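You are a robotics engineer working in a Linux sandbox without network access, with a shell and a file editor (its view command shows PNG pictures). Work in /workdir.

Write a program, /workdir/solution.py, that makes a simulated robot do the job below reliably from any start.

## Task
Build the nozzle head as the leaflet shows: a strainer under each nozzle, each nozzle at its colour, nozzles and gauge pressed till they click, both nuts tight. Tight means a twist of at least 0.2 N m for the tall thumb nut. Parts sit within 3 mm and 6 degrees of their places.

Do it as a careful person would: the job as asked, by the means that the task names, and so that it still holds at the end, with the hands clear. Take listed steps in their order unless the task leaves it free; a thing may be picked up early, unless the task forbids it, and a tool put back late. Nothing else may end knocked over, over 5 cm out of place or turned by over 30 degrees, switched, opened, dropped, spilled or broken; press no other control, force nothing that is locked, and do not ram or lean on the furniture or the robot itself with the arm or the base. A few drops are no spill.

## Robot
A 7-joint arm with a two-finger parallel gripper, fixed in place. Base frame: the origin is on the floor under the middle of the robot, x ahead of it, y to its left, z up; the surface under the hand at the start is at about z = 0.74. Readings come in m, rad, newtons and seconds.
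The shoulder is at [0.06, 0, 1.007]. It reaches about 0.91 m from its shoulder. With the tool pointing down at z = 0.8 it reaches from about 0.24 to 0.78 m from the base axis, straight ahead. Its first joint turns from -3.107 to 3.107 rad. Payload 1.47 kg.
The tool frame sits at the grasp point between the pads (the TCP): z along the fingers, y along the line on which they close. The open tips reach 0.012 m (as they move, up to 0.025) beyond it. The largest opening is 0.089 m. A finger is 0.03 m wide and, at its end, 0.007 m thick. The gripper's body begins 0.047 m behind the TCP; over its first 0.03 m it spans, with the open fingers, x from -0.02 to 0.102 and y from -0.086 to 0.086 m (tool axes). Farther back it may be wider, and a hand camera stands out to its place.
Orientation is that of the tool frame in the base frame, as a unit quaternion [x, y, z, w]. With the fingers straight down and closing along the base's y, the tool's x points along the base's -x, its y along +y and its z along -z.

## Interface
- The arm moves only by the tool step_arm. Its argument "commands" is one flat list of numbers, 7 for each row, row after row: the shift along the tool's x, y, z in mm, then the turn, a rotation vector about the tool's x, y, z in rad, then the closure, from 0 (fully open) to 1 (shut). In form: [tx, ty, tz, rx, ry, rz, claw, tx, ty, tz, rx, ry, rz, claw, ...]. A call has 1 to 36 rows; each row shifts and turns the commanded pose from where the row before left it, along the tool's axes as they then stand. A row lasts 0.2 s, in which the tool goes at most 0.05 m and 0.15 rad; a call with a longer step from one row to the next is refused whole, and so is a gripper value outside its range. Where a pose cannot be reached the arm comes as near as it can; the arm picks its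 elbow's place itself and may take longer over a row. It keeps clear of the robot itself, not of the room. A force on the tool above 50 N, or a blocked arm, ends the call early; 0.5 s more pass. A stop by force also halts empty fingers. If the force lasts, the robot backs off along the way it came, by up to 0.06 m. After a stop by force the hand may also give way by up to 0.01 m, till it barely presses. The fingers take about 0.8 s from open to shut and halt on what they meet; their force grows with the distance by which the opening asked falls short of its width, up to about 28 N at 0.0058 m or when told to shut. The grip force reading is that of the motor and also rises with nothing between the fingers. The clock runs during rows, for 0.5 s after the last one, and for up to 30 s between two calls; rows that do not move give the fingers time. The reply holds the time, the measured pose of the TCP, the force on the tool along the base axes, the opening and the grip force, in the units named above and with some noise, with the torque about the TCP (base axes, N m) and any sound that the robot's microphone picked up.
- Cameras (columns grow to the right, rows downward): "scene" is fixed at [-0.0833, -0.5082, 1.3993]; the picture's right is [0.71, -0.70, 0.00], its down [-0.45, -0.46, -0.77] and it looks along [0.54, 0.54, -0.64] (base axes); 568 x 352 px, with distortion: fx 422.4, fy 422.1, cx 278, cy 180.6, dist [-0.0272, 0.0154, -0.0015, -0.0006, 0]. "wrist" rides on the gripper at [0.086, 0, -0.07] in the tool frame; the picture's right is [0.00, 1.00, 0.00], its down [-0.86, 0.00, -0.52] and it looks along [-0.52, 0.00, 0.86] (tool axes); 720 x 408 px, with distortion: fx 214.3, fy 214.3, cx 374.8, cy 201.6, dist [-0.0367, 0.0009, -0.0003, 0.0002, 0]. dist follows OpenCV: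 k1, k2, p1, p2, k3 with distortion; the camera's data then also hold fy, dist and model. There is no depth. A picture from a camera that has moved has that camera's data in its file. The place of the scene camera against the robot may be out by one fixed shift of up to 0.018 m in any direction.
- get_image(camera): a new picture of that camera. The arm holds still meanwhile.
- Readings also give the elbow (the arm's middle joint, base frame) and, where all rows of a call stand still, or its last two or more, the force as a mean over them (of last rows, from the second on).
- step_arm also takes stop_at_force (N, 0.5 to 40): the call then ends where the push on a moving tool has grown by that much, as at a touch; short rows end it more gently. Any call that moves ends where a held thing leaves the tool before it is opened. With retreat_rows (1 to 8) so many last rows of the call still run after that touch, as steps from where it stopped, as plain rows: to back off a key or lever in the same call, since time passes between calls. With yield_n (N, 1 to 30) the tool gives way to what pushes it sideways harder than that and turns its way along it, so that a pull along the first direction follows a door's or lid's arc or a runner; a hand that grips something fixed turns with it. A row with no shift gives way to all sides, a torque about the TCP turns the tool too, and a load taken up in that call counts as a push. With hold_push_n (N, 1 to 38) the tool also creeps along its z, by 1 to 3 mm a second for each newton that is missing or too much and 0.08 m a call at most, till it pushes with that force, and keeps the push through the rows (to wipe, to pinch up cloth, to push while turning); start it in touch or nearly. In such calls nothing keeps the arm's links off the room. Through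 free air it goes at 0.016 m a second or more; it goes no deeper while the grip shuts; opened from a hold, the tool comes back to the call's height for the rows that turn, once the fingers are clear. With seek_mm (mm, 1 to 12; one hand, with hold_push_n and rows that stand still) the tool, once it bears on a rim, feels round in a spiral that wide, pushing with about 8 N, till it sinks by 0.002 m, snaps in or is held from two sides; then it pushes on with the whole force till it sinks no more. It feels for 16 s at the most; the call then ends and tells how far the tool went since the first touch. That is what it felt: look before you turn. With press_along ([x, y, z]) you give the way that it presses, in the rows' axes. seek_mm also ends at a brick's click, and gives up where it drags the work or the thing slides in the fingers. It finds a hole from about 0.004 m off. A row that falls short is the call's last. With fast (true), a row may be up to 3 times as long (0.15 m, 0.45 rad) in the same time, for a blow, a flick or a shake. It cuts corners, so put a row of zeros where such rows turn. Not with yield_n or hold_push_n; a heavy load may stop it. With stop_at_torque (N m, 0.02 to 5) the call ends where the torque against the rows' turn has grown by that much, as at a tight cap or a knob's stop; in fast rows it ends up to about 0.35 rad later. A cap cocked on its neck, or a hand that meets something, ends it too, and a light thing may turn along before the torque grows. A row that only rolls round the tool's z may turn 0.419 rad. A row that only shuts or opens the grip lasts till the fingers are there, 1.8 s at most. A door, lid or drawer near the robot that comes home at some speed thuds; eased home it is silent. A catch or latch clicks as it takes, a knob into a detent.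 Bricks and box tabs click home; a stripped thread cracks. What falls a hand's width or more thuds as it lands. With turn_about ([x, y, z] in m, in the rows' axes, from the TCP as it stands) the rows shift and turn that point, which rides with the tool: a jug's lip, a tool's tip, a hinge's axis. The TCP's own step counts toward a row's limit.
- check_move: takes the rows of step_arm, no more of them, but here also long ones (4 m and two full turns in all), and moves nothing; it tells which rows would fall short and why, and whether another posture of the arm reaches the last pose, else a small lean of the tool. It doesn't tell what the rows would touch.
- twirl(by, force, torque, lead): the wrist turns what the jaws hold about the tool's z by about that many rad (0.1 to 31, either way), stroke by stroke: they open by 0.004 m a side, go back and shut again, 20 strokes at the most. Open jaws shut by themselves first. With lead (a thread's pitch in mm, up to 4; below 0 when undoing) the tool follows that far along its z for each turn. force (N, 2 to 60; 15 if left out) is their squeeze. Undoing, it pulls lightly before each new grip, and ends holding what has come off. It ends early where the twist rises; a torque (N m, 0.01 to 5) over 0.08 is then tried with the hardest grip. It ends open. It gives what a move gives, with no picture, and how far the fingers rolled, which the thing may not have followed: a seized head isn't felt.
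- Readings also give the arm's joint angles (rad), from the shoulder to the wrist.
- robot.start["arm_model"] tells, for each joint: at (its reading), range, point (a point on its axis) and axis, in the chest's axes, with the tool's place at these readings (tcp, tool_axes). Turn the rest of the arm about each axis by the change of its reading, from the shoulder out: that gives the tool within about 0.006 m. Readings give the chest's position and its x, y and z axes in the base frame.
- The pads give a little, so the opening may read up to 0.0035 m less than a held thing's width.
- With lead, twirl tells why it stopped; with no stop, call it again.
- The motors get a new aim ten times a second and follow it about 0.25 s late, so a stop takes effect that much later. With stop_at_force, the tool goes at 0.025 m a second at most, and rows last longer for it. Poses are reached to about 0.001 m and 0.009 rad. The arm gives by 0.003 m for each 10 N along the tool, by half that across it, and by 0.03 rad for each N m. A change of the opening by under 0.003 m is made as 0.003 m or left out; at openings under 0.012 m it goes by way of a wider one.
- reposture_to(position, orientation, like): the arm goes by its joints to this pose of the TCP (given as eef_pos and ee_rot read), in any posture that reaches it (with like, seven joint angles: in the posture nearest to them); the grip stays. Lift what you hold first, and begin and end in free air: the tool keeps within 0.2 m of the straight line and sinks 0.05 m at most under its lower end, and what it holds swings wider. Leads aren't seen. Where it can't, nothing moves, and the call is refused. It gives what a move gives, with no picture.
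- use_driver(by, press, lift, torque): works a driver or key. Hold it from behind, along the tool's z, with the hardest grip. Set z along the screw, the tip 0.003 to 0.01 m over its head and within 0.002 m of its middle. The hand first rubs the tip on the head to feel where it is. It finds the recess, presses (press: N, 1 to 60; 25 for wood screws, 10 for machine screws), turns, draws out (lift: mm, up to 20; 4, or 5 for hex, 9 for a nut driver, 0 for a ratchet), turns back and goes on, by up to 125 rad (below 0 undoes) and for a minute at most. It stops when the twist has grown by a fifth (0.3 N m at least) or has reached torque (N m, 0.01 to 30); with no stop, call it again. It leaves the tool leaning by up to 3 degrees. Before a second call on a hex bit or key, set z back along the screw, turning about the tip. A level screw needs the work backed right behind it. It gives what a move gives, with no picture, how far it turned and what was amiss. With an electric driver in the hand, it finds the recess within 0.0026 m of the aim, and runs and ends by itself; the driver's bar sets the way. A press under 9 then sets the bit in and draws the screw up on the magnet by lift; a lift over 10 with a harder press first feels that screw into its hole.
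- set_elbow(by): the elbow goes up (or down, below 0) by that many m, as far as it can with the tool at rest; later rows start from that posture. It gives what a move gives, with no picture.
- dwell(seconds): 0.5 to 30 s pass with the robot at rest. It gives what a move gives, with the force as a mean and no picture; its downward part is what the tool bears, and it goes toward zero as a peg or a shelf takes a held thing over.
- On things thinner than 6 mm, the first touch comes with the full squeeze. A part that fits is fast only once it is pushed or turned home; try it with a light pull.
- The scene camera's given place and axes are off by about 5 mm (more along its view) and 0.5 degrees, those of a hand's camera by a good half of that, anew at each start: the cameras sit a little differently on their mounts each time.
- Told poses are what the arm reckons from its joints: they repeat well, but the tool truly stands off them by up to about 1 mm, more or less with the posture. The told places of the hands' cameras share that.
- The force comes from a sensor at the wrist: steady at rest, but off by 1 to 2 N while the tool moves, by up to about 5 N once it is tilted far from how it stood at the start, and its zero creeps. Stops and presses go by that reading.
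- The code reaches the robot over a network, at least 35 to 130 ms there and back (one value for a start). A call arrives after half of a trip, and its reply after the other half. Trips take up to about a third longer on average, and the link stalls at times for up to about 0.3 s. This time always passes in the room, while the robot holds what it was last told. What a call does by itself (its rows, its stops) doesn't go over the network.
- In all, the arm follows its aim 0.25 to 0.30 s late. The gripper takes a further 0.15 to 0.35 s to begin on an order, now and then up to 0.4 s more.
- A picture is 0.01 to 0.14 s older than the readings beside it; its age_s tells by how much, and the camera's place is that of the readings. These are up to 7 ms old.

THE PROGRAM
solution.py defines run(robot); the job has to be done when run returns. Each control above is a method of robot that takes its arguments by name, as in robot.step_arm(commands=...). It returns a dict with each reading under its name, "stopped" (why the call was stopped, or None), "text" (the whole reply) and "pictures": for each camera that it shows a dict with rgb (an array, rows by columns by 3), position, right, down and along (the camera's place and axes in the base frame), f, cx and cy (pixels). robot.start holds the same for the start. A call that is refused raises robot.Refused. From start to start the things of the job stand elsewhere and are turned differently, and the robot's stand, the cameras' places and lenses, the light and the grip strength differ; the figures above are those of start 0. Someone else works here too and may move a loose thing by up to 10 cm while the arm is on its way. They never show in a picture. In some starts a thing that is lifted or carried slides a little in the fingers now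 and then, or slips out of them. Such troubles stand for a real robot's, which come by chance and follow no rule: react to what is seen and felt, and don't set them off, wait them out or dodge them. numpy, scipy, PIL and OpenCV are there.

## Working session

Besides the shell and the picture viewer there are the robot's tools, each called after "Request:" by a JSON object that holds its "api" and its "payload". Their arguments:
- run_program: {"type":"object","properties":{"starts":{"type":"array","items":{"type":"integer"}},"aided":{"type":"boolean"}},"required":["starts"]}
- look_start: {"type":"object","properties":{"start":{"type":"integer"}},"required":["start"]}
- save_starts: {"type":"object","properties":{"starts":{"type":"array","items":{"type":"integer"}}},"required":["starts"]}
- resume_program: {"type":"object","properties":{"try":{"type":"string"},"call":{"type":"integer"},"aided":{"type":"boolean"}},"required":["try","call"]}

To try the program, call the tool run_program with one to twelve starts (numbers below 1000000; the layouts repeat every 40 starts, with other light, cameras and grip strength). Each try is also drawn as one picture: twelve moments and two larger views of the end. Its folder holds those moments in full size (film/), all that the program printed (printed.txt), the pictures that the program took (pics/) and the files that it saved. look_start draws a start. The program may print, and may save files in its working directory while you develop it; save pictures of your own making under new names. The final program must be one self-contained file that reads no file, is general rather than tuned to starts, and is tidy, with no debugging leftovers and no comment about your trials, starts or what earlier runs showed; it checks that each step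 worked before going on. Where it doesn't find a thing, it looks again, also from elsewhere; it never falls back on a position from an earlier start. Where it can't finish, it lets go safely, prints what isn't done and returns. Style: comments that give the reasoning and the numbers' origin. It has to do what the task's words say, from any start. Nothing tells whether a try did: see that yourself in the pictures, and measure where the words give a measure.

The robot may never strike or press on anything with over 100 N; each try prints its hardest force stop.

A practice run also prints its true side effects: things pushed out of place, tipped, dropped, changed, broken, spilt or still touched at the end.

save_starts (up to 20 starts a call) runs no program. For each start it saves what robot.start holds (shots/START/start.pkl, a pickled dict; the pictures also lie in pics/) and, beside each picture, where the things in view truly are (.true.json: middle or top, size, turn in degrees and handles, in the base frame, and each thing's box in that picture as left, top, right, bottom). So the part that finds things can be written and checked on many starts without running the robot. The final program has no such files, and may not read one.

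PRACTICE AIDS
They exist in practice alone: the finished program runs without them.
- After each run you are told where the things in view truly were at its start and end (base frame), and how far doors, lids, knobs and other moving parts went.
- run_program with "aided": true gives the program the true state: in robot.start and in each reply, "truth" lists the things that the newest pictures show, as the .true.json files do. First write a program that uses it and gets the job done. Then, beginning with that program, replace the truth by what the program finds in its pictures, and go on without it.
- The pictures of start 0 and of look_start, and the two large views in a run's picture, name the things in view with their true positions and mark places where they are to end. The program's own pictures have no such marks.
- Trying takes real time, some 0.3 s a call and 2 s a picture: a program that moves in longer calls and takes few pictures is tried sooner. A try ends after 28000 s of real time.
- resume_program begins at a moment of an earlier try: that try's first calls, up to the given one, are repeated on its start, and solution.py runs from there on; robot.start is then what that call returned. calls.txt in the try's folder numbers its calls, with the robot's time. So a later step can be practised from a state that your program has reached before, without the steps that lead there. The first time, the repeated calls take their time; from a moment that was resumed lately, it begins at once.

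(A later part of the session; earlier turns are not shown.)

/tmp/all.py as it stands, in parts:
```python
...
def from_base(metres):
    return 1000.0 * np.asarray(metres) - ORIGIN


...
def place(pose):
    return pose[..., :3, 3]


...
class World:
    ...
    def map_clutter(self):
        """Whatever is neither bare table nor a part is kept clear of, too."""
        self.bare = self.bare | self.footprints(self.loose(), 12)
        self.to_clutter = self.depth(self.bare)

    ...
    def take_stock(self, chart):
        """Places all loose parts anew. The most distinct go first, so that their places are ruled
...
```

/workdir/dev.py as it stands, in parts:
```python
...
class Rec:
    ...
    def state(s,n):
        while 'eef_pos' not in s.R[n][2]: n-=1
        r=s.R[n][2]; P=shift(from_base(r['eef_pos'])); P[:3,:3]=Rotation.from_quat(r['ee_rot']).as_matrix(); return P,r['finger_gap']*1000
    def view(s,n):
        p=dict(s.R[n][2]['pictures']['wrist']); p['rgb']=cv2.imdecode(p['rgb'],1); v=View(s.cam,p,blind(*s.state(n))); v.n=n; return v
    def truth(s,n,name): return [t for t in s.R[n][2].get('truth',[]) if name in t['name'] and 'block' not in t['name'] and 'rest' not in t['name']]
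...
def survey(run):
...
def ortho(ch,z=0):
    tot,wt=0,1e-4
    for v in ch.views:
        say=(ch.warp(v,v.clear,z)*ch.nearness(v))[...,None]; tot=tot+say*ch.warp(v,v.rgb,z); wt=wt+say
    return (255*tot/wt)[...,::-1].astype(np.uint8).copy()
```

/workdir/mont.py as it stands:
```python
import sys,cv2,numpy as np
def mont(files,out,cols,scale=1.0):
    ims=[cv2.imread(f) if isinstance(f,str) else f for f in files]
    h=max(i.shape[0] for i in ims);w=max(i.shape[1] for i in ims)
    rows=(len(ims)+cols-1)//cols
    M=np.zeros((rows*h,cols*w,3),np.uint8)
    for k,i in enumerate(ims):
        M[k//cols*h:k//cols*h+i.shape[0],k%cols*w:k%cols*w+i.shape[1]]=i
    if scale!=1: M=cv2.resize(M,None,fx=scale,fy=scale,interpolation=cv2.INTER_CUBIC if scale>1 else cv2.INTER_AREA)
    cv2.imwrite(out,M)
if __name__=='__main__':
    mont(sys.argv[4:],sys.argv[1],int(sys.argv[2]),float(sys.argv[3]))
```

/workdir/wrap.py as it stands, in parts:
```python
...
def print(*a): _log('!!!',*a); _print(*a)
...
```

Request:
{"api": "run_program", "payload": {"starts": [24,25,29,30,31,32,34,37,38,13,16,10], "aided": true}}

```text
start 24: the program ran to its end; ended at 1221 s after 535 calls; force stops 0; side effects: none; picture: runs/027_start24/film.png
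truly, at the start (base frame, m): manifold bar middle [0.176, 0.43, 0.776], turned 131.0 degrees; thimble strainer middle [0.26, 0.703, 0.753], turned 116.0 degrees; thimble strainer middle [0.31, 0.791, 0.753], turned 111.0 degrees; thimble strainer middle [0.241, 0.573, 0.753], turned 9.0 degrees; thimble strainer middle [0.267, 0.631, 0.761], turned -45.0 degrees; keeper plate middle [0.633, 0.279, 0.756], turned -45.0 degrees; green nozzle middle [0.164, 0.605, 0.751], turned 124.0 degrees; red nozzle middle [0.116, 0.75, 0.751], turned -131.0 degrees; blue nozzle middle [0.324, 0.485, 0.751], turned 126.0 degrees; yellow nozzle middle [0.093, 0.644, 0.751], turned 108.0 degrees; tall thumb nut middle [0.461, 0.418, 0.753], turned 84.0 degrees; tall thumb nut middle [0.44, 0.259, 0.753], turned -12.0 degrees; test gauge middle [0.623, 0.189, 0.76], turned -103.0 degrees; strainer block middle [0.223, 0.675, 0.748], turned -45.0 degrees
truly, at the end (base frame, m): manifold bar middle [0.175, 0.426, 0.776], turned 132.0 degrees; keeper plate middle [0.187, 0.414, 0.792], turned -48.0 degrees; green nozzle middle [0.222, 0.373, 0.803], turned 59.0 degrees; red nozzle middle [0.199, 0.4, 0.803], turned 52.0 degrees; blue nozzle middle [0.175, 0.427, 0.803], turned 74.0 degrees; yellow nozzle middle [0.151, 0.454, 0.803], turned 86.0 degrees; tall thumb nut middle [0.124, 0.484, 0.809], turned 33.0 degrees; tall thumb nut middle [0.249, 0.343, 0.809], turned -79.0 degrees; test gauge middle [0.09, 0.522, 0.806], turned -113.0 degrees; strainer block middle [0.223, 0.675, 0.748], turned -45.0 degrees
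Trying again: the keeper plate has slipped.
Trying again: the gauge has slipped.
The nozzle head is built.
calls 535 sim 1220 real 2675 cpu 257

start 25: the program ran to its end; ended at 1611 s after 769 calls; force stops 0; side effects: none; picture: runs/027_start25/film.png
truly, at the start (base frame, m): manifold bar middle [0.527, 0.092, 0.776], turned 73.0 degrees; thimble strainer middle [0.602, 0.408, 0.753], turned 74.0 degrees; thimble strainer middle [0.491, 0.35, 0.753], turned -40.0 degrees; thimble strainer middle [0.467, 0.397, 0.753], turned 13.0 degrees; thimble strainer middle [0.479, 0.313, 0.753], turned 34.0 degrees; keeper plate middle [0.539, -0.203, 0.756], turned -71.0 degrees; green nozzle middle [0.418, 0.301, 0.751], turned 2.0 degrees; red nozzle middle [0.52, 0.495, 0.751], turned -82.0 degrees; blue nozzle middle [0.392, 0.206, 0.751], turned 5.0 degrees; yellow nozzle middle [0.358, 0.318, 0.751], turned 0.0 degrees; tall thumb nut middle [0.298, -0.057, 0.753], turned -37.0 degrees; tall thumb nut middle [0.309, -0.225, 0.753], turned -88.0 degrees; test gauge middle [0.305, -0.281, 0.76], turned -16.0 degrees; strainer block middle [0.535, 0.37, 0.748], turned -90.0 degrees
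truly, at the end (base frame, m): manifold bar middle [0.527, 0.093, 0.776], turned 73.0 degrees; keeper plate middle [0.522, 0.076, 0.792], turned -107.0 degrees; green nozzle middle [0.506, 0.025, 0.803], turned 30.0 degrees; red nozzle middle [0.516, 0.059, 0.803], turned -47.0 degrees; blue nozzle middle [0.527, 0.093, 0.803], turned 60.0 degrees; yellow nozzle middle [0.538, 0.128, 0.803], turned 9.0 degrees; tall thumb nut middle [0.494, -0.013, 0.809], turned 160.0 degrees; tall thumb nut middle [0.549, 0.166, 0.809], turned -75.0 degrees; test gauge middle [0.565, 0.216, 0.806], turned 71.0 degrees; strainer block middle [0.538, 0.37, 0.748], turned -88.0 degrees; leaflet middle [0.773, 0.102, 0.873], turned -79.0 degrees
Trying again: the strainer has slipped.
Trying again: the keeper plate has slipped.
Trying again: the thumb nut has slipped.
The nozzle head is built.
calls 769 sim 1611 real 3092 cpu 257

start 29: the program ran to its end; ended at 842 s after 438 calls; force stops 0; side effects: none; picture: runs/027_start29/film.png
truly, at the start (base frame, m): manifold bar middle [0.394, 0.337, 0.776], turned -176.0 degrees; thimble strainer middle [0.074, 0.534, 0.753], turned 74.0 degrees; thimble strainer middle [0.383, 0.704, 0.753], turned -17.0 degrees; thimble strainer middle [0.27, 0.669, 0.753], turned -29.0 degrees; thimble strainer middle [0.359, 0.64, 0.753], turned -153.0 degrees; keeper plate middle [0.612, 0.204, 0.756], turned -50.0 degrees; green nozzle middle [0.264, 0.451, 0.751], turned -54.0 degrees; red nozzle middle [0.002, 0.546, 0.751], turned 86.0 degrees; blue nozzle middle [0.214, 0.424, 0.751], turned 86.0 degrees; yellow nozzle middle [0.123, 0.587, 0.751], turned 151.0 degrees; tall thumb nut middle [0.556, 0.166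, 0.753], turned 41.0 degrees; tall thumb nut middle [0.422, 0.082, 0.753], turned -97.0 degrees; test gauge middle [0.622, -0.003, 0.76], turned -57.0 degrees; leaflet middle [0.627, 0.469, 0.873], turned -45.0 degrees; keeper plate rest middle [0.612, 0.204, 0.746], turned -50.0 degrees
truly, at the end (base frame, m): manifold bar middle [0.394, 0.337, 0.776], turned -176.0 degrees; thimble strainer middle [0.466, 0.341, 0.787], turned 78.0 degrees; thimble strainer middle [0.358, 0.334, 0.787], turned 81.0 degrees; thimble strainer middle [0.43, 0.338, 0.787], turned 5.0 degrees; thimble strainer middle [0.537, 0.37, 0.746], turned 34.0 degrees; keeper plate middle [0.612, 0.204, 0.756], turned -50.0 degrees; green nozzle middle [0.388, 0.286, 0.751], turned -146.0 degrees; red nozzle middle [0.002, 0.546, 0.751], turned 86.0 degrees; blue nozzle middle [0.214, 0.424, 0.751], turned 86.0 degrees; yellow nozzle middle [0.123, 0.587, 0.751], turned 151.0 degrees; tall thumb nut middle [0.556, 0.166, 0.753], turned 41.0 degrees; tall thumb nut middle [0.422, 0.082, 0.753], turned -97.0 degrees; test gauge middle [0.622, -0.003, 0.76], turned -57.0 degrees; keeper plate rest middle [0.612, 0.204, 0.746], turned -50.0 degrees; gauge block middle [0.583, 0.074, 0.751], turned -45.0 degrees; leaflet middle [0.628, 0.469, 0.873], turned -45.0 degrees
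Trying again: the strainer has slipped.
Giving up: the strainer is nowhere to be seen.
Not fitted: strainer, red nozzle, green nozzle, blue nozzle, yellow nozzle, keeper plate, thumb nut, thumb nut, gauge.
calls 438 sim 842 real 2668 cpu 630

start 30: the program ran to its end; ended at 1037 s after 504 calls; force stops 0; side effects: none; picture: runs/027_start30/film.png
truly, at the start (base frame, m): manifold bar middle [0.283, 0.492, 0.776], turned -54.0 degrees; thimble strainer middle [0.07, 0.583, 0.753], turned -14.0 degrees; thimble strainer middle [0.222, 0.774, 0.753], turned -102.0 degrees; thimble strainer middle [0.117, 0.524, 0.753], turned 57.0 degrees; thimble strainer middle [0.149, 0.606, 0.753], turned 167.0 degrees; keeper plate middle [0.526, 0.323, 0.756], turned -46.0 degrees; green nozzle middle [0.029, 0.547, 0.751], turned -18.0 degrees; red nozzle middle [-0.016, 0.695, 0.751], turned 139.0 degrees; blue nozzle middle [0.081, 0.4, 0.751], turned -149.0 degrees; yellow nozzle middle [0.022, 0.466, 0.751], turned 23.0 degrees; tall thumb nut middle [0.392, 0.28, 0.753], turned 90.0 degrees; tall thumb nut middle [0.339, 0.22, 0.753], turned 164.0 degrees; test gauge middle [0.395, 0.171, 0.76], turned 17.0 degrees; keeper plate rest middle [0.526, 0.323, 0.746], turned -46.0 degrees; gauge block middle [0.477, 0.18, 0.751], turned -45.0 degrees; leaflet middle [0.472, 0.602, 0.873], turned -40.0 degrees
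truly, at the end (base frame, m): manifold bar middle [0.283, 0.492, 0.776], turned -54.0 degrees; thimble strainer middle [0.305, 0.461, 0.787], turned 163.0 degrees; thimble strainer middle [0.263, 0.52, 0.787], turned 127.0 degrees; thimble strainer middle [0.242, 0.549, 0.787], turned 40.0 degrees; thimble strainer middle [0.347, 0.478, 0.746], turned 35.0 degrees; keeper plate middle [0.526, 0.323, 0.756], turned -46.0 degrees; green nozzle middle [0.029, 0.547, 0.751], turned -18.0 degrees; red nozzle middle [0.331, 0.58, 0.751], turned -170.0 degrees; blue nozzle middle [0.081, 0.4, 0.751], turned -149.0 degrees; yellow nozzle middle [0.022, 0.466, 0.751], turned 23.0 degrees; tall thumb nut middle [0.46, 0.235, 0.753], turned 93.0 degrees; tall thumb nut middle [0.339, 0.22, 0.753], turned 164.0 degrees; test gauge middle [0.395, 0.171, 0.76], turned 17.0 degrees; leaflet middle [0.472, 0.602, 0.873], turned -40.0 degrees; gauge block middle [0.477, 0.18, 0.751], turned -45.0 degrees; strainer block middle [0.117, 0.711, 0.748], turned -45.0 degrees
Trying again: the strainer has slipped.
Trying again: the strainer has slipped.
Giving up: the strainer is nowhere to be seen.
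Not fitted: strainer, red nozzle, green nozzle, blue nozzle, yellow nozzle, keeper plate, thumb nut, thumb nut, gauge.
calls 504 sim 1037 real 2906 cpu 647

start 31: the program ran to its end; ended at 1654 s after 794 calls; force stops 0; side effects: none; picture: runs/027_start31/film.png
truly, at the start (base frame, m): manifold bar middle [0.444, 0.091, 0.776], turned -75.0 degrees; thimble strainer middle [0.506, 0.499, 0.753], turned -110.0 degrees; thimble strainer middle [0.485, 0.391, 0.761], turned -90.0 degrees; thimble strainer middle [0.541, 0.356, 0.753], turned -102.0 degrees; thimble strainer middle [0.321, 0.235, 0.753], turned 46.0 degrees; keeper plate middle [0.482, -0.216, 0.756], turned -111.0 degrees; green nozzle middle [0.303, 0.283, 0.751], turned -131.0 degrees; red nozzle middle [0.306, 0.373, 0.751], turned -130.0 degrees; blue nozzle middle [0.289, 0.155, 0.751], turned 157.0 degrees; yellow nozzle middle [0.379, 0.401, 0.751], turned 88.0 degrees; tall thumb nut middle [0.285, -0.077, 0.753], turned 68.0 degrees; tall thumb nut middle [0.385, -0.095, 0.753], turned 65.0 degrees; test gauge middle [0.356, -0.198, 0.76], turned -145.0 degrees; strainer block middle [0.485, 0.37, 0.748], turned -90.0 degrees
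truly, at the end (base frame, m): manifold bar middle [0.434, 0.097, 0.776], turned -73.0 degrees; keeper plate middle [0.429, 0.114, 0.792], turned -74.0 degrees; green nozzle middle [0.414, 0.165, 0.803], turned -136.0 degrees; red nozzle middle [0.424, 0.131, 0.803], turned -111.0 degrees; blue nozzle middle [0.434, 0.096, 0.803], turned 35.0 degrees; yellow nozzle middle [0.445, 0.062, 0.803], turned -32.0 degrees; tall thumb nut middle [0.402, 0.204, 0.809], turned 47.0 degrees; tall thumb nut middle [0.456, 0.023, 0.809], turned 108.0 degrees; test gauge middle [0.471, -0.026, 0.806], turned -121.0 degrees; leaflet middle [0.68, 0.088, 0.873], turned -82.0 degrees; keeper plate rest middle [0.495, -0.225, 0.746], turned -124.0 degrees; gauge block middle [0.365, -0.26, 0.751], turned -90.0 degrees
Trying again: the strainer has slipped.
Trying again: the keeper plate has slipped.
Trying again: something is in the way to the thumb nut.
Trying again: the gauge has slipped.
The nozzle head is built.
calls 794 sim 1654 real 3072 cpu 259

start 32: the program ran to its end; ended at 2164 s after 973 calls; force stops 0; side effects: none; picture: runs/027_start32/film.png
truly, at the start (base frame, m): manifold bar middle [0.276, 0.38, 0.776], turned 146.0 degrees; thimble strainer middle [0.099, 0.561, 0.753], turned 77.0 degrees; thimble strainer middle [0.314, 0.806, 0.753], turned 164.0 degrees; thimble strainer middle [0.311, 0.688, 0.753], turned -150.0 degrees; thimble strainer middle [0.224, 0.582, 0.753], turned -163.0 degrees; keeper plate middle [0.524, 0.349, 0.756], turned -36.0 degrees; green nozzle middle [0.095, 0.641, 0.751], turned -127.0 degrees; red nozzle middle [0.035, 0.547, 0.751], turned -39.0 degrees; blue nozzle middle [0.084, 0.42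, 0.751], turned 163.0 degrees; yellow nozzle middle [0.165, 0.559, 0.761], turned -78.0 degrees; tall thumb nut middle [0.353, 0.168, 0.753], turned 89.0 degrees; tall thumb nut middle [0.459, 0.214, 0.753], turned -46.0 degrees; test gauge middle [0.674, 0.255, 0.76], turned 160.0 degrees; keeper plate rest middle [0.524, 0.349, 0.746], turned -36.0 degrees; gauge block middle [0.513, 0.145, 0.751], turned -45.0 degrees; leaflet middle [0.539, 0.557, 0.873], turned -45.0 degrees
truly, at the end (base frame, m): manifold bar middle [0.276, 0.38, 0.776], turned 146.0 degrees; keeper plate middle [0.29, 0.37, 0.792], turned -35.0 degrees; green nozzle middle [0.334, 0.34, 0.803], turned 79.0 degrees; red nozzle middle [0.305, 0.36, 0.803], turned 113.0 degrees; blue nozzle middle [0.275, 0.38, 0.803], turned 119.0 degrees; yellow nozzle middle [0.245, 0.4, 0.803], turned -141.0 degrees; tall thumb nut middle [0.212, 0.423, 0.809], turned 121.0 degrees; tall thumb nut middle [0.367, 0.317, 0.809], turned -98.0 degrees; test gauge middle [0.169, 0.452, 0.806], turned -100.0 degrees; strainer block middle [0.153, 0.676, 0.748], turned -45.0 degrees
Trying again: the strainer for the green nozzle is not in its port.
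Trying again: the strainer has slipped.
Trying again: the keeper plate has slipped.
Trying again: the thumb nut has slipped.
The nozzle head is built.
calls 973 sim 2164 real 4285 cpu 544

start 34: the program ran to its end; ended at 1457 s after 687 calls; force stops 0; side effects: none; picture: runs/027_start34/film.png
truly, at the start (base frame, m): manifold bar middle [0.399, 0.243, 0.776], turned -70.0 degrees; thimble strainer middle [0.121, 0.701, 0.753], turned -94.0 degrees; thimble strainer middle [0.329, 0.739, 0.753], turned 139.0 degrees; thimble strainer middle [0.291, 0.616, 0.761], turned -32.0 degrees; thimble strainer middle [0.327, 0.594, 0.761], turned -32.0 degrees; keeper plate middle [0.665, 0.26, 0.756], turned -49.0 degrees; green nozzle middle [0.4, 0.573, 0.751], turned 129.0 degrees; red nozzle middle [0.048, 0.614, 0.751], turned 137.0 degrees; blue nozzle middle [0.258, 0.52, 0.751], turned 178.0 degrees; yellow nozzle middle [0.203, 0.43, 0.751], turned 177.0 degrees; tall thumb nut middle [0.569, 0.262, 0.753], turned 38.0 degrees; tall thumb nut middle [0.642, 0.181, 0.753], turned -81.0 degrees; test gauge middle [0.599, -0.023, 0.76], turned 17.0 degrees; gauge block middle [0.619, 0.11, 0.751], turned -45.0 degrees
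truly, at the end (base frame, m): manifold bar middle [0.399, 0.244, 0.776], turned -70.0 degrees; keeper plate middle [0.394, 0.26, 0.792], turned -70.0 degrees; green nozzle middle [0.375, 0.311, 0.803], turned -148.0 degrees; red nozzle middle [0.387, 0.277, 0.803], turned -4.0 degrees; blue nozzle middle [0.399, 0.243, 0.803], turned 62.0 degrees; yellow nozzle middle [0.412, 0.209, 0.803], turned 58.0 degrees; tall thumb nut middle [0.425, 0.171, 0.809], turned -49.0 degrees; tall thumb nut middle [0.362, 0.348, 0.809], turned -109.0 degrees; test gauge middle [0.442, 0.122, 0.806], turned -9.0 degrees; gauge block middle [0.619, 0.11, 0.751], turned -45.0 degrees; keeper plate rest middle [0.665, 0.26, 0.746], turned -49.0 degrees
Trying again: the strainer has slipped.
Trying again: the red nozzle has slipped.
Trying again: the keeper plate has slipped.
The nozzle head is built.
calls 687 sim 1457 real 3017 cpu 334

start 37: the program ran to its end; ended at 2131 s after 993 calls; force stops 0; side effects: none; picture: runs/027_start37/film.png
truly, at the start (base frame, m): manifold bar middle [0.417, 0.109, 0.776], turned -22.0 degrees; thimble strainer middle [0.433, 0.513, 0.753], turned 161.0 degrees; thimble strainer middle [0.544, 0.246, 0.753], turned 135.0 degrees; thimble strainer middle [0.542, 0.36, 0.761], turned -87.0 degrees; thimble strainer middle [0.578, 0.259, 0.753], turned -50.0 degrees; keeper plate middle [0.564, -0.143, 0.756], turned -90.0 degrees; green nozzle middle [0.443, 0.289, 0.751], turned -95.0 degrees; red nozzle middle [0.365, 0.433, 0.751], turned 57.0 degrees; blue nozzle middle [0.349, 0.32, 0.751], turned -20.0 degrees; yellow nozzle middle [0.429, 0.409, 0.751], turned 3.0 degrees; tall thumb nut middle [0.399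, -0.06, 0.753], turned -87.0 degrees; tall thumb nut middle [0.384, -0.114, 0.753], turned -65.0 degrees; test gauge middle [0.451, -0.029, 0.76], turned 87.0 degrees; keeper plate rest middle [0.564, -0.143, 0.746], turned -90.0 degrees; gauge block middle [0.415, -0.26, 0.751], turned -90.0 degrees; leaflet middle [0.737, 0.072, 0.873], turned -93.0 degrees
truly, at the end (base frame, m): manifold bar middle [0.417, 0.109, 0.776], turned -22.0 degrees; thimble strainer middle [0.418, 0.109, 0.787], turned -100.0 degrees; thimble strainer middle [0.494, 0.124, 0.746], turned 67.0 degrees; thimble strainer middle [0.451, 0.095, 0.787], turned -117.0 degrees; keeper plate middle [0.564, -0.143, 0.756], turned -90.0 degrees; green nozzle middle [0.44, 0.251, 0.761], turned 166.0 degrees; red nozzle middle [0.385, 0.122, 0.803], turned 93.0 degrees; blue nozzle middle [0.349, 0.32, 0.751], turned -20.0 degrees; yellow nozzle middle [0.429, 0.409, 0.751], turned 3.0 degrees; tall thumb nut middle [0.399, -0.06, 0.753], turned -87.0 degrees; tall thumb nut middle [0.622, 0.081, 0.753], turned -4.0 degrees; test gauge middle [0.451, -0.029, 0.76], turned 87.0 degrees; strainer block middle [0.541, 0.381, 0.748], turned -87.0 degrees; leaflet middle [0.739, 0.072, 0.873], turned -94.0 degrees; keeper plate rest middle [0.564, -0.143, 0.746], turned -90.0 degrees
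Trying again: the strainer has slipped.
Trying again: the strainer for the green nozzle is not in its port.
Trying again: the strainer cannot be reached.
Trying again: the strainer cannot be reached.
Trying again: the strainer cannot be reached.
Trying again: the strainer cannot be reached.
Trying again: the strainer cannot be reached.
Trying again: something is in the way to the strainer.
Giving up: the strainer is nowhere to be seen.
Not fitted: strainer, green nozzle, blue nozzle, yellow nozzle, keeper plate, thumb nut, thumb nut, gauge.
calls 993 sim 2131 real 4635 cpu 1386

start 38: the program ran to its end; ended at 1044 s after 613 calls; force stops 0; side effects: none; picture: runs/027_start38/film.png
truly, at the start (base frame, m): manifold bar middle [0.427, -0.096, 0.776], turned -176.0 degrees; thimble strainer middle [0.498, 0.409, 0.753], turned 22.0 degrees; thimble strainer middle [0.418, 0.194, 0.753], turned 11.0 degrees; thimble strainer middle [0.668, 0.267, 0.753], turned -161.0 degrees; thimble strainer middle [0.503, 0.124, 0.753], turned 25.0 degrees; keeper plate middle [0.554, -0.315, 0.756], turned -91.0 degrees; green nozzle middle [0.454, 0.259, 0.751], turned -20.0 degrees; red nozzle middle [0.44, 0.435, 0.751], turned 96.0 degrees; blue nozzle middle [0.358, 0.053, 0.751], turned 177.0 degrees; yellow nozzle middle [0.311, 0.288, 0.751], turned 155.0 degrees; tall thumb nut middle [0.485, -0.217, 0.753], turned 42.0 degrees; tall thumb nut middle [0.359, -0.224, 0.753], turned -177.0 degrees; test gauge middle [0.327, -0.341, 0.76], turned -66.0 degrees; leaflet middle [0.761, 0.004, 0.873], turned -99.0 degrees
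truly, at the end (base frame, m): manifold bar middle [0.426, -0.096, 0.776], turned -176.0 degrees; keeper plate middle [0.417, -0.112, 0.799], turned 64.0 degrees; green nozzle middle [0.497, -0.091, 0.803], turned 100.0 degrees; red nozzle middle [0.461, -0.094, 0.803], turned -49.0 degrees; blue nozzle middle [0.425, -0.096, 0.803], turned 105.0 degrees; yellow nozzle middle [0.389, -0.099, 0.803], turned 82.0 degrees; tall thumb nut middle [0.645, -0.029, 0.752], turned -2.0 degrees; tall thumb nut middle [0.359, -0.224, 0.753], turned -177.0 degrees; test gauge middle [0.327, -0.341, 0.76], turned -66.0 degrees; strainer block middle [0.535, 0.27, 0.748], turned -90.0 degrees; leaflet middle [0.763, 0.003, 0.873], turned -100.0 degrees
Trying again: the red nozzle has slipped.
Trying again: the keeper plate has slipped.
Trying again: the keeper plate cannot be reached.
Trying again: the keeper plate cannot be reached.
Giving up: the keeper plate is nowhere to be seen.
Not fitted: keeper plate, thumb nut, thumb nut, gauge.
calls 613 sim 1044 real 2333 cpu 313

start 13: the program ran to its end; ended at 1046 s after 527 calls; force stops 3, the hardest at 50 N; side effects: none; picture: runs/027_start13/film.png
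truly, at the start (base frame, m): manifold bar middle [0.553, 0.134, 0.776], turned -99.0 degrees; thimble strainer middle [0.626, 0.422, 0.753], turned -76.0 degrees; thimble strainer middle [0.579, 0.458, 0.753], turned 46.0 degrees; thimble strainer middle [0.611, 0.355, 0.753], turned 109.0 degrees; thimble strainer middle [0.418, 0.294, 0.753], turned 108.0 degrees; keeper plate middle [0.507, -0.199, 0.756], turned -99.0 degrees; green nozzle middle [0.334, 0.292, 0.751], turned 102.0 degrees; red nozzle middle [0.416, 0.482, 0.751], turned 99.0 degrees; blue nozzle middle [0.292, 0.122, 0.751], turned 137.0 degrees; yellow nozzle middle [0.391, 0.396, 0.751], turned 64.0 degrees; tall thumb nut middle [0.379, 0.123, 0.753], turned -151.0 degrees; tall thumb nut middle [0.321, -0.012, 0.753], turned -109.0 degrees; test gauge middle [0.419, -0.089, 0.76], turned 128.0 degrees; gauge block middle [0.415, -0.21, 0.751], turned -90.0 degrees; keeper plate rest middle [0.507, -0.199, 0.746], turned -99.0 degrees; leaflet middle [0.763, 0.141, 0.873], turned -81.0 degrees
truly, at the end (base frame, m): manifold bar middle [0.553, 0.134, 0.776], turned -99.0 degrees; thimble strainer middle [0.559, 0.168, 0.787], turned -161.0 degrees; thimble strainer middle [0.553, 0.133, 0.787], turned 53.0 degrees; thimble strainer middle [0.588, 0.069, 0.746], turned 171.0 degrees; thimble strainer middle [0.565, 0.204, 0.787], turned 99.0 degrees; keeper plate middle [0.507, -0.199, 0.756], turned -99.0 degrees; green nozzle middle [0.522, 0.233, 0.751], turned 126.0 degrees; red nozzle middle [0.416, 0.482, 0.751], turned 99.0 degrees; blue nozzle middle [0.292, 0.122, 0.751], turned 137.0 degrees; yellow nozzle middle [0.391, 0.396, 0.751], turned 64.0 degrees; tall thumb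 nut middle [0.641, 0.198, 0.753], turned -171.0 degrees; tall thumb nut middle [0.321, -0.012, 0.753], turned -109.0 degrees; test gauge middle [0.419, -0.089, 0.76], turned 128.0 degrees; gauge block middle [0.415, -0.21, 0.751], turned -90.0 degrees; keeper plate rest middle [0.507, -0.199, 0.746], turned -99.0 degrees; leaflet middle [0.764, 0.141, 0.873], turned -81.0 degrees
Trying again: the force on the tool passed its limit at 50 N (the readings are from after the stop); the commanded pose is now the measured one.
Trying again: the force on the tool passed its limit at 50 N (the readings are from after the stop); the commanded pose is now the measured one.
Trying again: a move fell short.
Trying again: the force on the tool passed its limit at 50 N (the readings are from after the stop); the commanded pose is now the measured one.
Trying again: a move fell short.
Trying again: the strainer cannot be reached.
Trying again: the strainer cannot be reached.
Giving up: the strainer is nowhere to be seen.
Not fitted: strainer, red nozzle, green nozzle, blue nozzle, yellow nozzle, keeper plate, thumb nut, thumb nut, gauge.
calls 527 sim 1046 real 3057 cpu 754

start 16: the program ran to its end; ended at 1678 s after 727 calls; force stops 0; side effects: none; picture: runs/027_start16/film.png
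truly, at the start (base frame, m): manifold bar middle [0.418, -0.012, 0.776], turned -142.0 degrees; thimble strainer middle [0.6, 0.414, 0.753], turned -97.0 degrees; thimble strainer middle [0.445, 0.25, 0.753], turned 131.0 degrees; thimble strainer middle [0.535, 0.249, 0.761], turned -90.0 degrees; thimble strainer middle [0.595, 0.264, 0.753], turned 23.0 degrees; keeper plate middle [0.544, -0.257, 0.756], turned -90.0 degrees; green nozzle middle [0.466, 0.147, 0.751], turned 146.0 degrees; red nozzle middle [0.363, 0.383, 0.751], turned 157.0 degrees; blue nozzle middle [0.305, 0.209, 0.751], turned 104.0 degrees; yellow nozzle middle [0.299, 0.321, 0.751], turned -154.0 degrees; tall thumb nut middle [0.356, -0.186, 0.753], turned -166.0 degrees; tall thumb nut middle [0.446, -0.27, 0.753], turned -18.0 degrees; test gauge middle [0.473, -0.347, 0.76], turned -39.0 degrees; gauge block middle [0.415, -0.36, 0.751], turned -90.0 degrees; keeper plate rest middle [0.544, -0.257, 0.746], turned -90.0 degrees; leaflet middle [0.697, -0.016, 0.873], turned -92.0 degrees
truly, at the end (base frame, m): manifold bar middle [0.417, -0.013, 0.776], turned -142.0 degrees; keeper plate middle [0.43, -0.003, 0.792], turned -142.0 degrees; green nozzle middle [0.473, 0.031, 0.803], turned 120.0 degrees; red nozzle middle [0.444, 0.009, 0.803], turned 144.0 degrees; blue nozzle middle [0.416, -0.014, 0.803], turned -91.0 degrees; yellow nozzle middle [0.388, -0.036, 0.803], turned -102.0 degrees; tall thumb nut middle [0.356, -0.061, 0.809], turned -121.0 degrees; tall thumb nut middle [0.504, 0.056, 0.809], turned 46.0 degrees; test gauge middle [0.316, -0.093, 0.806], turned 73.0 degrees; keeper plate rest middle [0.544, -0.257, 0.746], turned -90.0 degrees; gauge block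 middle [0.415, -0.36, 0.751], turned -90.0 degrees; leaflet middle [0.697, -0.016, 0.873], turned -92.0 degrees
Trying again: the held thing left the tool; the commanded pose is now the measured one.
Trying again: the held thing left the tool; the commanded pose is now the measured one.
Trying again: the blue nozzle has slipped.
Trying again: the keeper plate has slipped.
Trying again: the thumb nut has slipped.
Trying again: the gauge has slipped.
Trying again: the held thing left the tool; the commanded pose is now the measured one.
The nozzle head is built.
calls 727 sim 1678 real 3212 cpu 349

start 10: the program ran to its end; ended at 1161 s after 676 calls; force stops 0; side effects: none; picture: runs/027_start10/film.png
truly, at the start (base frame, m): manifold bar middle [0.411, 0.504, 0.776], turned 138.0 degrees; thimble strainer middle [0.266, 0.753, 0.753], turned -114.0 degrees; thimble strainer middle [0.243, 0.786, 0.753], turned 67.0 degrees; thimble strainer middle [0.233, 0.656, 0.761], turned -42.0 degrees; thimble strainer middle [0.264, 0.628, 0.761], turned -42.0 degrees; keeper plate middle [0.662, 0.251, 0.756], turned -62.0 degrees; green nozzle middle [0.181, 0.598, 0.751], turned -43.0 degrees; red nozzle middle [0.072, 0.695, 0.751], turned 75.0 degrees; blue nozzle middle [0.234, 0.502, 0.751], turned 104.0 degrees; yellow nozzle middle [0.082, 0.516, 0.751], turned -104.0 degrees; tall thumb nut middle [0.394, 0.263, 0.753], turned 162.0 degrees; tall thumb nut middle [0.447, 0.129, 0.753], turned 56.0 degrees; test gauge middle [0.535, 0.221, 0.76], turned -135.0 degrees; strainer block middle [0.218, 0.67, 0.748], turned -42.0 degrees
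truly, at the end (base frame, m): manifold bar middle [0.411, 0.504, 0.776], turned 138.0 degrees; keeper plate middle [0.583, 0.454, 0.744], turned -50.0 degrees; green nozzle middle [0.463, 0.457, 0.803], turned -88.0 degrees; red nozzle middle [0.437, 0.481, 0.803], turned 81.0 degrees; blue nozzle middle [0.41, 0.505, 0.803], turned 24.0 degrees; yellow nozzle middle [0.384, 0.529, 0.803], turned -121.0 degrees; tall thumb nut middle [0.438, 0.641, 0.751], turned 179.0 degrees; tall thumb nut middle [0.447, 0.129, 0.753], turned 56.0 degrees; test gauge middle [0.535, 0.221, 0.76], turned -135.0 degrees; gauge block middle [0.583, 0.145, 0.751], turned -45.0 degrees; keeper plate rest middle [0.662, 0.251, 0.746], turned -62.0 degrees
Trying again: the keeper plate has slipped.
Giving up: the keeper plate is nowhere to be seen.
Not fitted: keeper plate, thumb nut, thumb nut, gauge.
calls 676 sim 1161 real 2853 cpu 476
```

```bash
cd /workdir
grep -n "MESS\|mess" runs/027_start13/log.txt; n=$(grep -n "passed its limit" runs/027_start13/log.txt | head -1 | cut -d: -f1); sed -n "$((n-14)),$((n+40))p" runs/027_start13/log.txt | sed 's/  */ /g' | cut -c1-170
```

```text
23:[ 76   139s] MESS strainer B [523.  56.   6.]
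30:[ 96   167s] MESS green nozzle B [453. 210.  14.]
43:[134   225s] MESS thumb nut L [582. 213.   8.]
[356 637s] sightings keeper plate [(0.52, 446, -198, 16), (0.28, 440, -234, 16), (0.24, 453, -163, 16)]
[356 637s] sightings red nozzle [(0.71, 353, 483, 11)]
[356 637s] sightings green nozzle [(0.64, 460, 234, 11)]
[356 637s] sightings blue nozzle [(0.72, 231, 121, 11)]
[356 637s] sightings yellow nozzle [(0.72, 328, 396, 11), (0.53, 583, 191, 11), (0.44, 265, -16, 11)]
[356 637s] sightings thumb nut [(0.77, 259, -12, 13), (0.67, 580, 200, 13)]
[356 637s] sightings gauge [(0.48, 358, -90, 20), (0.28, 793, -402, 20), (0.26, 813, -152, 20), (0.22, 796, -157, 28), (0.21, 813, -178, 20)]
[356 637s] sightings strainer [(0.34, 528, 69, 6), (0.26, 805, -323, 21), (0.22, 817, -286, 21), (0.2, 802, -371, 21)]
[356 637s] sightings strainer [(0.34, 528, 69, 6), (0.26, 805, -323, 21), (0.25, 846, -146, 21), (0.22, 817, -286, 21), (0.22, 802, -345, 21), (0.2, 802, -371, 21)]
[363 675s] recognise strainer f0 0.27 at [529. 69. 6.] tilt 90 err [ 1. 0.3 -0.2] ttilt 90 dyaw 81.6
[363 675s] recognise strainer f16 0.07 at [523. 72. 15.] tilt 90 err [-4.8 2.9 8.6] ttilt 90 dyaw -62.5
[363 675s] recognise strainer f44 -0.03 at [522. 65. 51.] tilt 90 err [-6.3 -4. 44.6] ttilt 90 dyaw 15.7
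[370 689s] recognise strainer f0 0.15 at [ 800. -327. 6.] tilt 90 err [ 2.717e+02 -3.964e+02 -2.000e-01] ttilt 90 dyaw -166.7
[370 689s] recognise strainer f16 0.20 at [ 801. -335. 22.] tilt 90 err [ 273.4 -403.8 15.8] ttilt 90 dyaw -81.0
[373 697s] reposture_to {} | the force on the tool passed its limit at 50 N (the readings are from after the stop) [] z 100.0 gap 23.8 F [ 0. -1. 2.]
[373 697s] !!! Trying again: the force on the tool passed its limit at 50 N (the readings are from after the stop); the commanded pose is now the measured one.
[373 697s] recover
[374 699s] ===== strainer 54.0
[375 700s] reposture_to {} | the force on the tool passed its limit at 50 N (the readings are from after the stop) [] z 100.0 gap 24.2 F [-0. 0. 2.]
[375 700s] !!! Trying again: the force on the tool passed its limit at 50 N (the readings are from after the stop); the commanded pose is now the measured one.
[375 700s] recover
[376 702s] ===== strainer 54.0
[377 703s] !!! Trying again: a move fell short.
[377 703s] recover
[378 705s] ===== strainer 54.0
[379 706s] reposture_to {} | the force on the tool passed its limit at 50 N (the readings are from after the stop) [] z 100.2 gap 24.2 F [-1. -1. 1.]
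[379 706s] !!! Trying again: the force on the tool passed its limit at 50 N (the readings are from after the stop); the commanded pose is now the measured one.
[379 706s] recover
[380 708s] ===== strainer 54.0
[381 709s] !!! Trying again: a move fell short.
[381 709s] recover
[382 711s] ===== strainer 54.0
[386 714s] recognise strainer f0 0.01 at [ 845. -148. 6.] tilt 90 err [ 3.169e+02 -2.170e+02 -2.000e-01] ttilt 90 dyaw -169.0
[386 714s] recognise strainer f16 -0.09 at [ 850. -160. 25.] tilt 90 err [ 322.2 -229. 19. ] ttilt 90 dyaw -25.4
[386 714s] sightings strainer [(0.37, 822, -43, 6), (0.33, 800, -370, 6)]
[390 728s] recognise strainer f0 0.42 at [822. -41. 6.] tilt 90 err [ 2.942e+02 -1.103e+02 -2.000e-01] ttilt 90 dyaw -75.1
[390 728s] recognise strainer f16 0.33 at [815. -46. 24.] tilt 90 err [ 286.8 -115.4 17.8] ttilt 90 dyaw -74.0
[390 728s] refresh
[390 728s] plan_fitting inf None
[390 728s] plan_staging inf None
[390 728s] PINCH inf None
[390 728s] !!! Trying again: the strainer cannot be reached.
[390 728s] recover
[391 733s] ===== strainer 54.0
[395 737s] recognise strainer f0 0.40 at [822. -41. 6.] tilt 90 err [ 2.939e+02 -1.103e+02 -2.000e-01] ttilt 90 dyaw -74.7
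[395 737s] recognise strainer f16 0.32 at [814. -47. 27.] tilt 90 err [ 285.6 -115.6 20.8] ttilt 90 dyaw -74.7
[395 737s] refresh
[395 737s] plan_fitting inf None
[395 737s] plan_staging inf None
[395 737s] PINCH inf None
[395 737s] !!! Trying again: the strainer cannot be reached.
[395 737s] recover
[396 742s] ===== strainer 54.0
[432 776s] sightings keeper plate [(0.45, 446, -199, 16), (0.28, 439, -234, 16), (0.23, 453, -162, 16)]
[432 776s] sightings red nozzle [(0.68, 351, 482, 11)]
```

```bash
cd /workdir && cat > t71.py <<'E'
from dev import *
r=Rec('027_start13')
for n in range(366,386):
    k,kw,rep=r.R[n]
    if k=='get_image': print(n,'img'); continue
    P,g=r.state(n); print(n,k,place(P).round(0),np.round(rep['joint angles'],2),'->',kw.get('position') and from_base(kw['position']).round(0),np.round(kw.get('like',[]),2),np.round(rep['force'],0),'axis',P[:3,2],str(rep['stopped'])[:30])
ps=[p for p in r.pics if 360<p<=386]; print(ps)
cv2.imwrite('/tmp/a.png',np.hstack([r.view(p).rgb[...,::-1] for p in ps[2:4]]))
print([(t['name'],np.round(from_base(t['centre'])).tolist(),t['yaw']) for t in r.truth(ps[1],'leaflet')])
E
python t71.py; ls runs/027_start13/film
```

```text
366 reposture_to [ 736. -323.   70.] [-0.45  1.04  0.03  1.17  0.97  0.35 -1.28] -> [ 735. -323.   70.] [-0.43  1.04  0.    1.17  1.01  0.36 -1.29] [-1. -1.  0.] axis [ 0.71  0.   -0.71] None
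367 img
368 reposture_to [ 756. -255.   49.] [-0.34  1.11  0.01  1.02  0.05  0.53  0.06] -> [ 756. -255.   48.] [-0.34  1.11  0.02  1.02  0.03  0.53  0.07] [-0. -0. -0.] axis [ 0.45 -0.12 -0.89] None
369 reposture_to [ 770. -262.   68.] [-0.21  1.19 -0.04  0.88 -0.86  0.69  1.41] -> [ 770. -262.   70.] [-0.23  1.19  0.    0.87 -0.91  0.71  1.42] [-1. -1.  0.] axis [ 0.36 -0.61 -0.71] None
370 img
371 reposture_to [ 765. -208.   97.] [-0.25  1.02 -0.02  1.02 -0.02  0.64  0.1 ] -> [ 766. -208.   97.] [-0.25  1.03 -0.02  1.02 -0.02  0.65  0.1 ] [-0.  0.  0.] axis [ 0.41 -0.14 -0.9 ] None
372 reposture_to [ 780. -170.  179.] [-0.31  0.87  0.04  1.16  0.8   0.6  -1.2 ] -> [ 781. -170.  180.] [-0.29  0.87  0.    1.16  0.83  0.61 -1.21] [-0. -0. -0.] axis [ 0.66  0.25 -0.71] None
373 reposture_to [ 783. -170.  100.] [-0.29  1.    0.03  1.13  0.92  0.53 -1.34] -> [ 781. -170.   70.] [-0.27  1.05  0.    1.13  1.02  0.5  -1.43] [ 0. -1.  2.] axis [ 0.66  0.25 -0.71] the force on the tool passed i
374 step_arm [ 783. -169.  171.] [-0.27  0.89 -0.02  1.13  0.85  0.62 -1.22] -> None [] [-0. -0. -0.] axis [ 0.66  0.25 -0.71] None
375 reposture_to [ 782. -170.  100.] [-0.29  1.    0.02  1.13  0.94  0.54 -1.35] -> [ 781. -170.   70.] [-0.27  1.05  0.    1.13  1.02  0.5  -1.43] [-0.  0.  2.] axis [ 0.66  0.25 -0.71] the force on the tool passed i
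376 step_arm [ 783. -170.  169.] [-0.27  0.9  -0.04  1.13  0.87  0.62 -1.23] -> None [] [-0. -1. -1.] axis [ 0.66  0.25 -0.71] None
377 reposture_to [ 786. -172.  100.] [-0.3   1.01  0.04  1.13  0.98  0.5  -1.41] -> [ 781. -170.   70.] [-0.27  1.05  0.    1.13  1.02  0.5  -1.43] [-3.  0. 26.] axis [ 0.69  0.24 -0.68] None
378 step_arm [ 783. -170.  140.] [-0.26  0.93 -0.02  1.15  0.91  0.57 -1.28] -> None [] [-0. -0. -0.] axis [ 0.66  0.24 -0.71] None
379 reposture_to [ 783. -169.  100.] [-0.28  1.    0.02  1.14  0.94  0.52 -1.35] -> [ 781. -170.   70.] [-0.27  1.05  0.    1.13  1.02  0.5  -1.43] [-1. -1.  1.] axis [ 0.66  0.24 -0.71] the force on the tool passed i
380 step_arm [ 783. -169.  169.] [-0.26  0.89 -0.03  1.14  0.87  0.61 -1.23] -> None [] [-0. -0. -0.] axis [ 0.66  0.24 -0.71] None
381 reposture_to [ 786. -171.  100.] [-0.29  1.01  0.03  1.13  0.99  0.5  -1.41] -> [ 781. -170.   70.] [-0.27  1.05  0.    1.13  1.02  0.5  -1.43] [-1.  1. 27.] axis [ 0.69  0.24 -0.68] None
382 step_arm [ 783. -170.  139.] [-0.26  0.93 -0.03  1.15  0.91  0.57 -1.29] -> None [] [-0. -0.  0.] axis [ 0.66  0.24 -0.71] None
383 reposture_to [ 766. -214.  104.] [-0.45  1.2   0.05  0.72  0.81  1.   -1.52] -> [ 766. -214.  105.] [-0.43  1.21  0.    0.72  0.85  1.02 -1.53] [-0.  0.  0.] axis [ 0.54  0.45 -0.71] None
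384 img
385 reposture_to [ 748. -183.  105.] [-0.32  0.87  0.02  1.33  1.04  0.5  -1.48] -> [ 747. -182.  105.] [-0.3   0.87  0.    1.33  1.06  0.51 -1.5 ] [-0. -0.  0.] axis [ 0.66  0.24 -0.71] None
[363, 367, 370, 384, 386]
[]
00_0s.png
01_31s.png
02_100s.png
03_126s.png
04_159s.png
05_198s.png
06_291s.png
07_415s.png
08_512s.png
09_635s.png
10_920s.png
11_1046s.png
```

View /tmp/a.png

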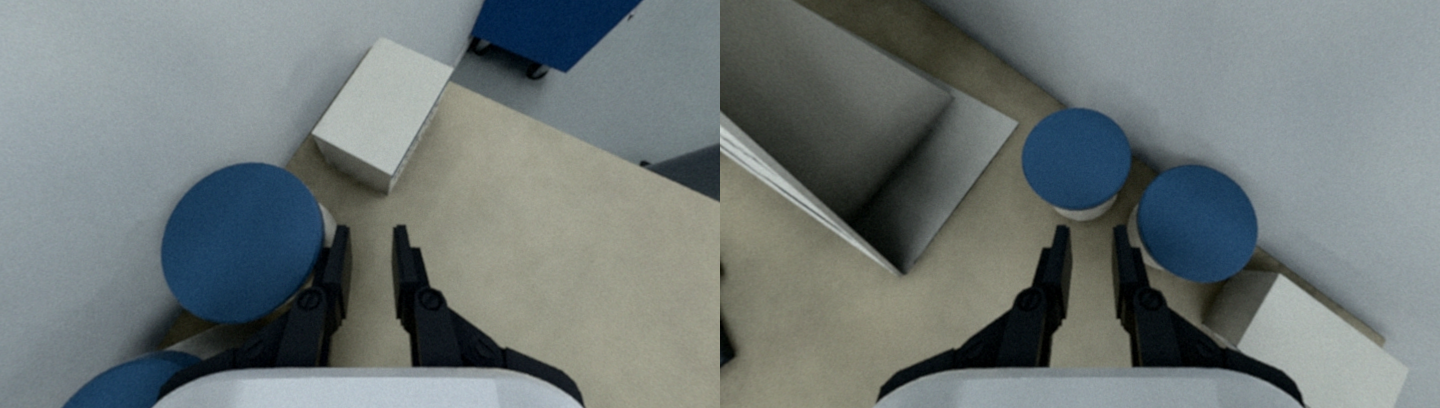

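```bash
cd /workdir && cat > t72.py <<'E'
from dev import *
import sys
ims=[]
for run in sys.argv[1:]:
    r,w,ch=survey(run); im=ortho(ch); w.take_stock(ch); w.map_clutter()
    pickle.dump((w,im),open(f'/tmp/w_{run}.pkl','wb'))
    for m,c in ((w.bare,(0,0,255)),(w.worktop,(0,255,0)),(w.table,(255,0,0))):
        cv2.drawContours(im,cv2.findContours(m.astype(np.uint8),cv2.RETR_LIST,cv2.CHAIN_APPROX_NONE)[0],-1,c,1)
    ims.append(im[40:])
cv2.imwrite('/tmp/a.png',np.hstack(ims))
E
export OMP_NUM_THREADS=1 OPENBLAS_NUM_THREADS=1; python t72.py 027_start13 027_start32 027_start38
```

```text
(no output)
```

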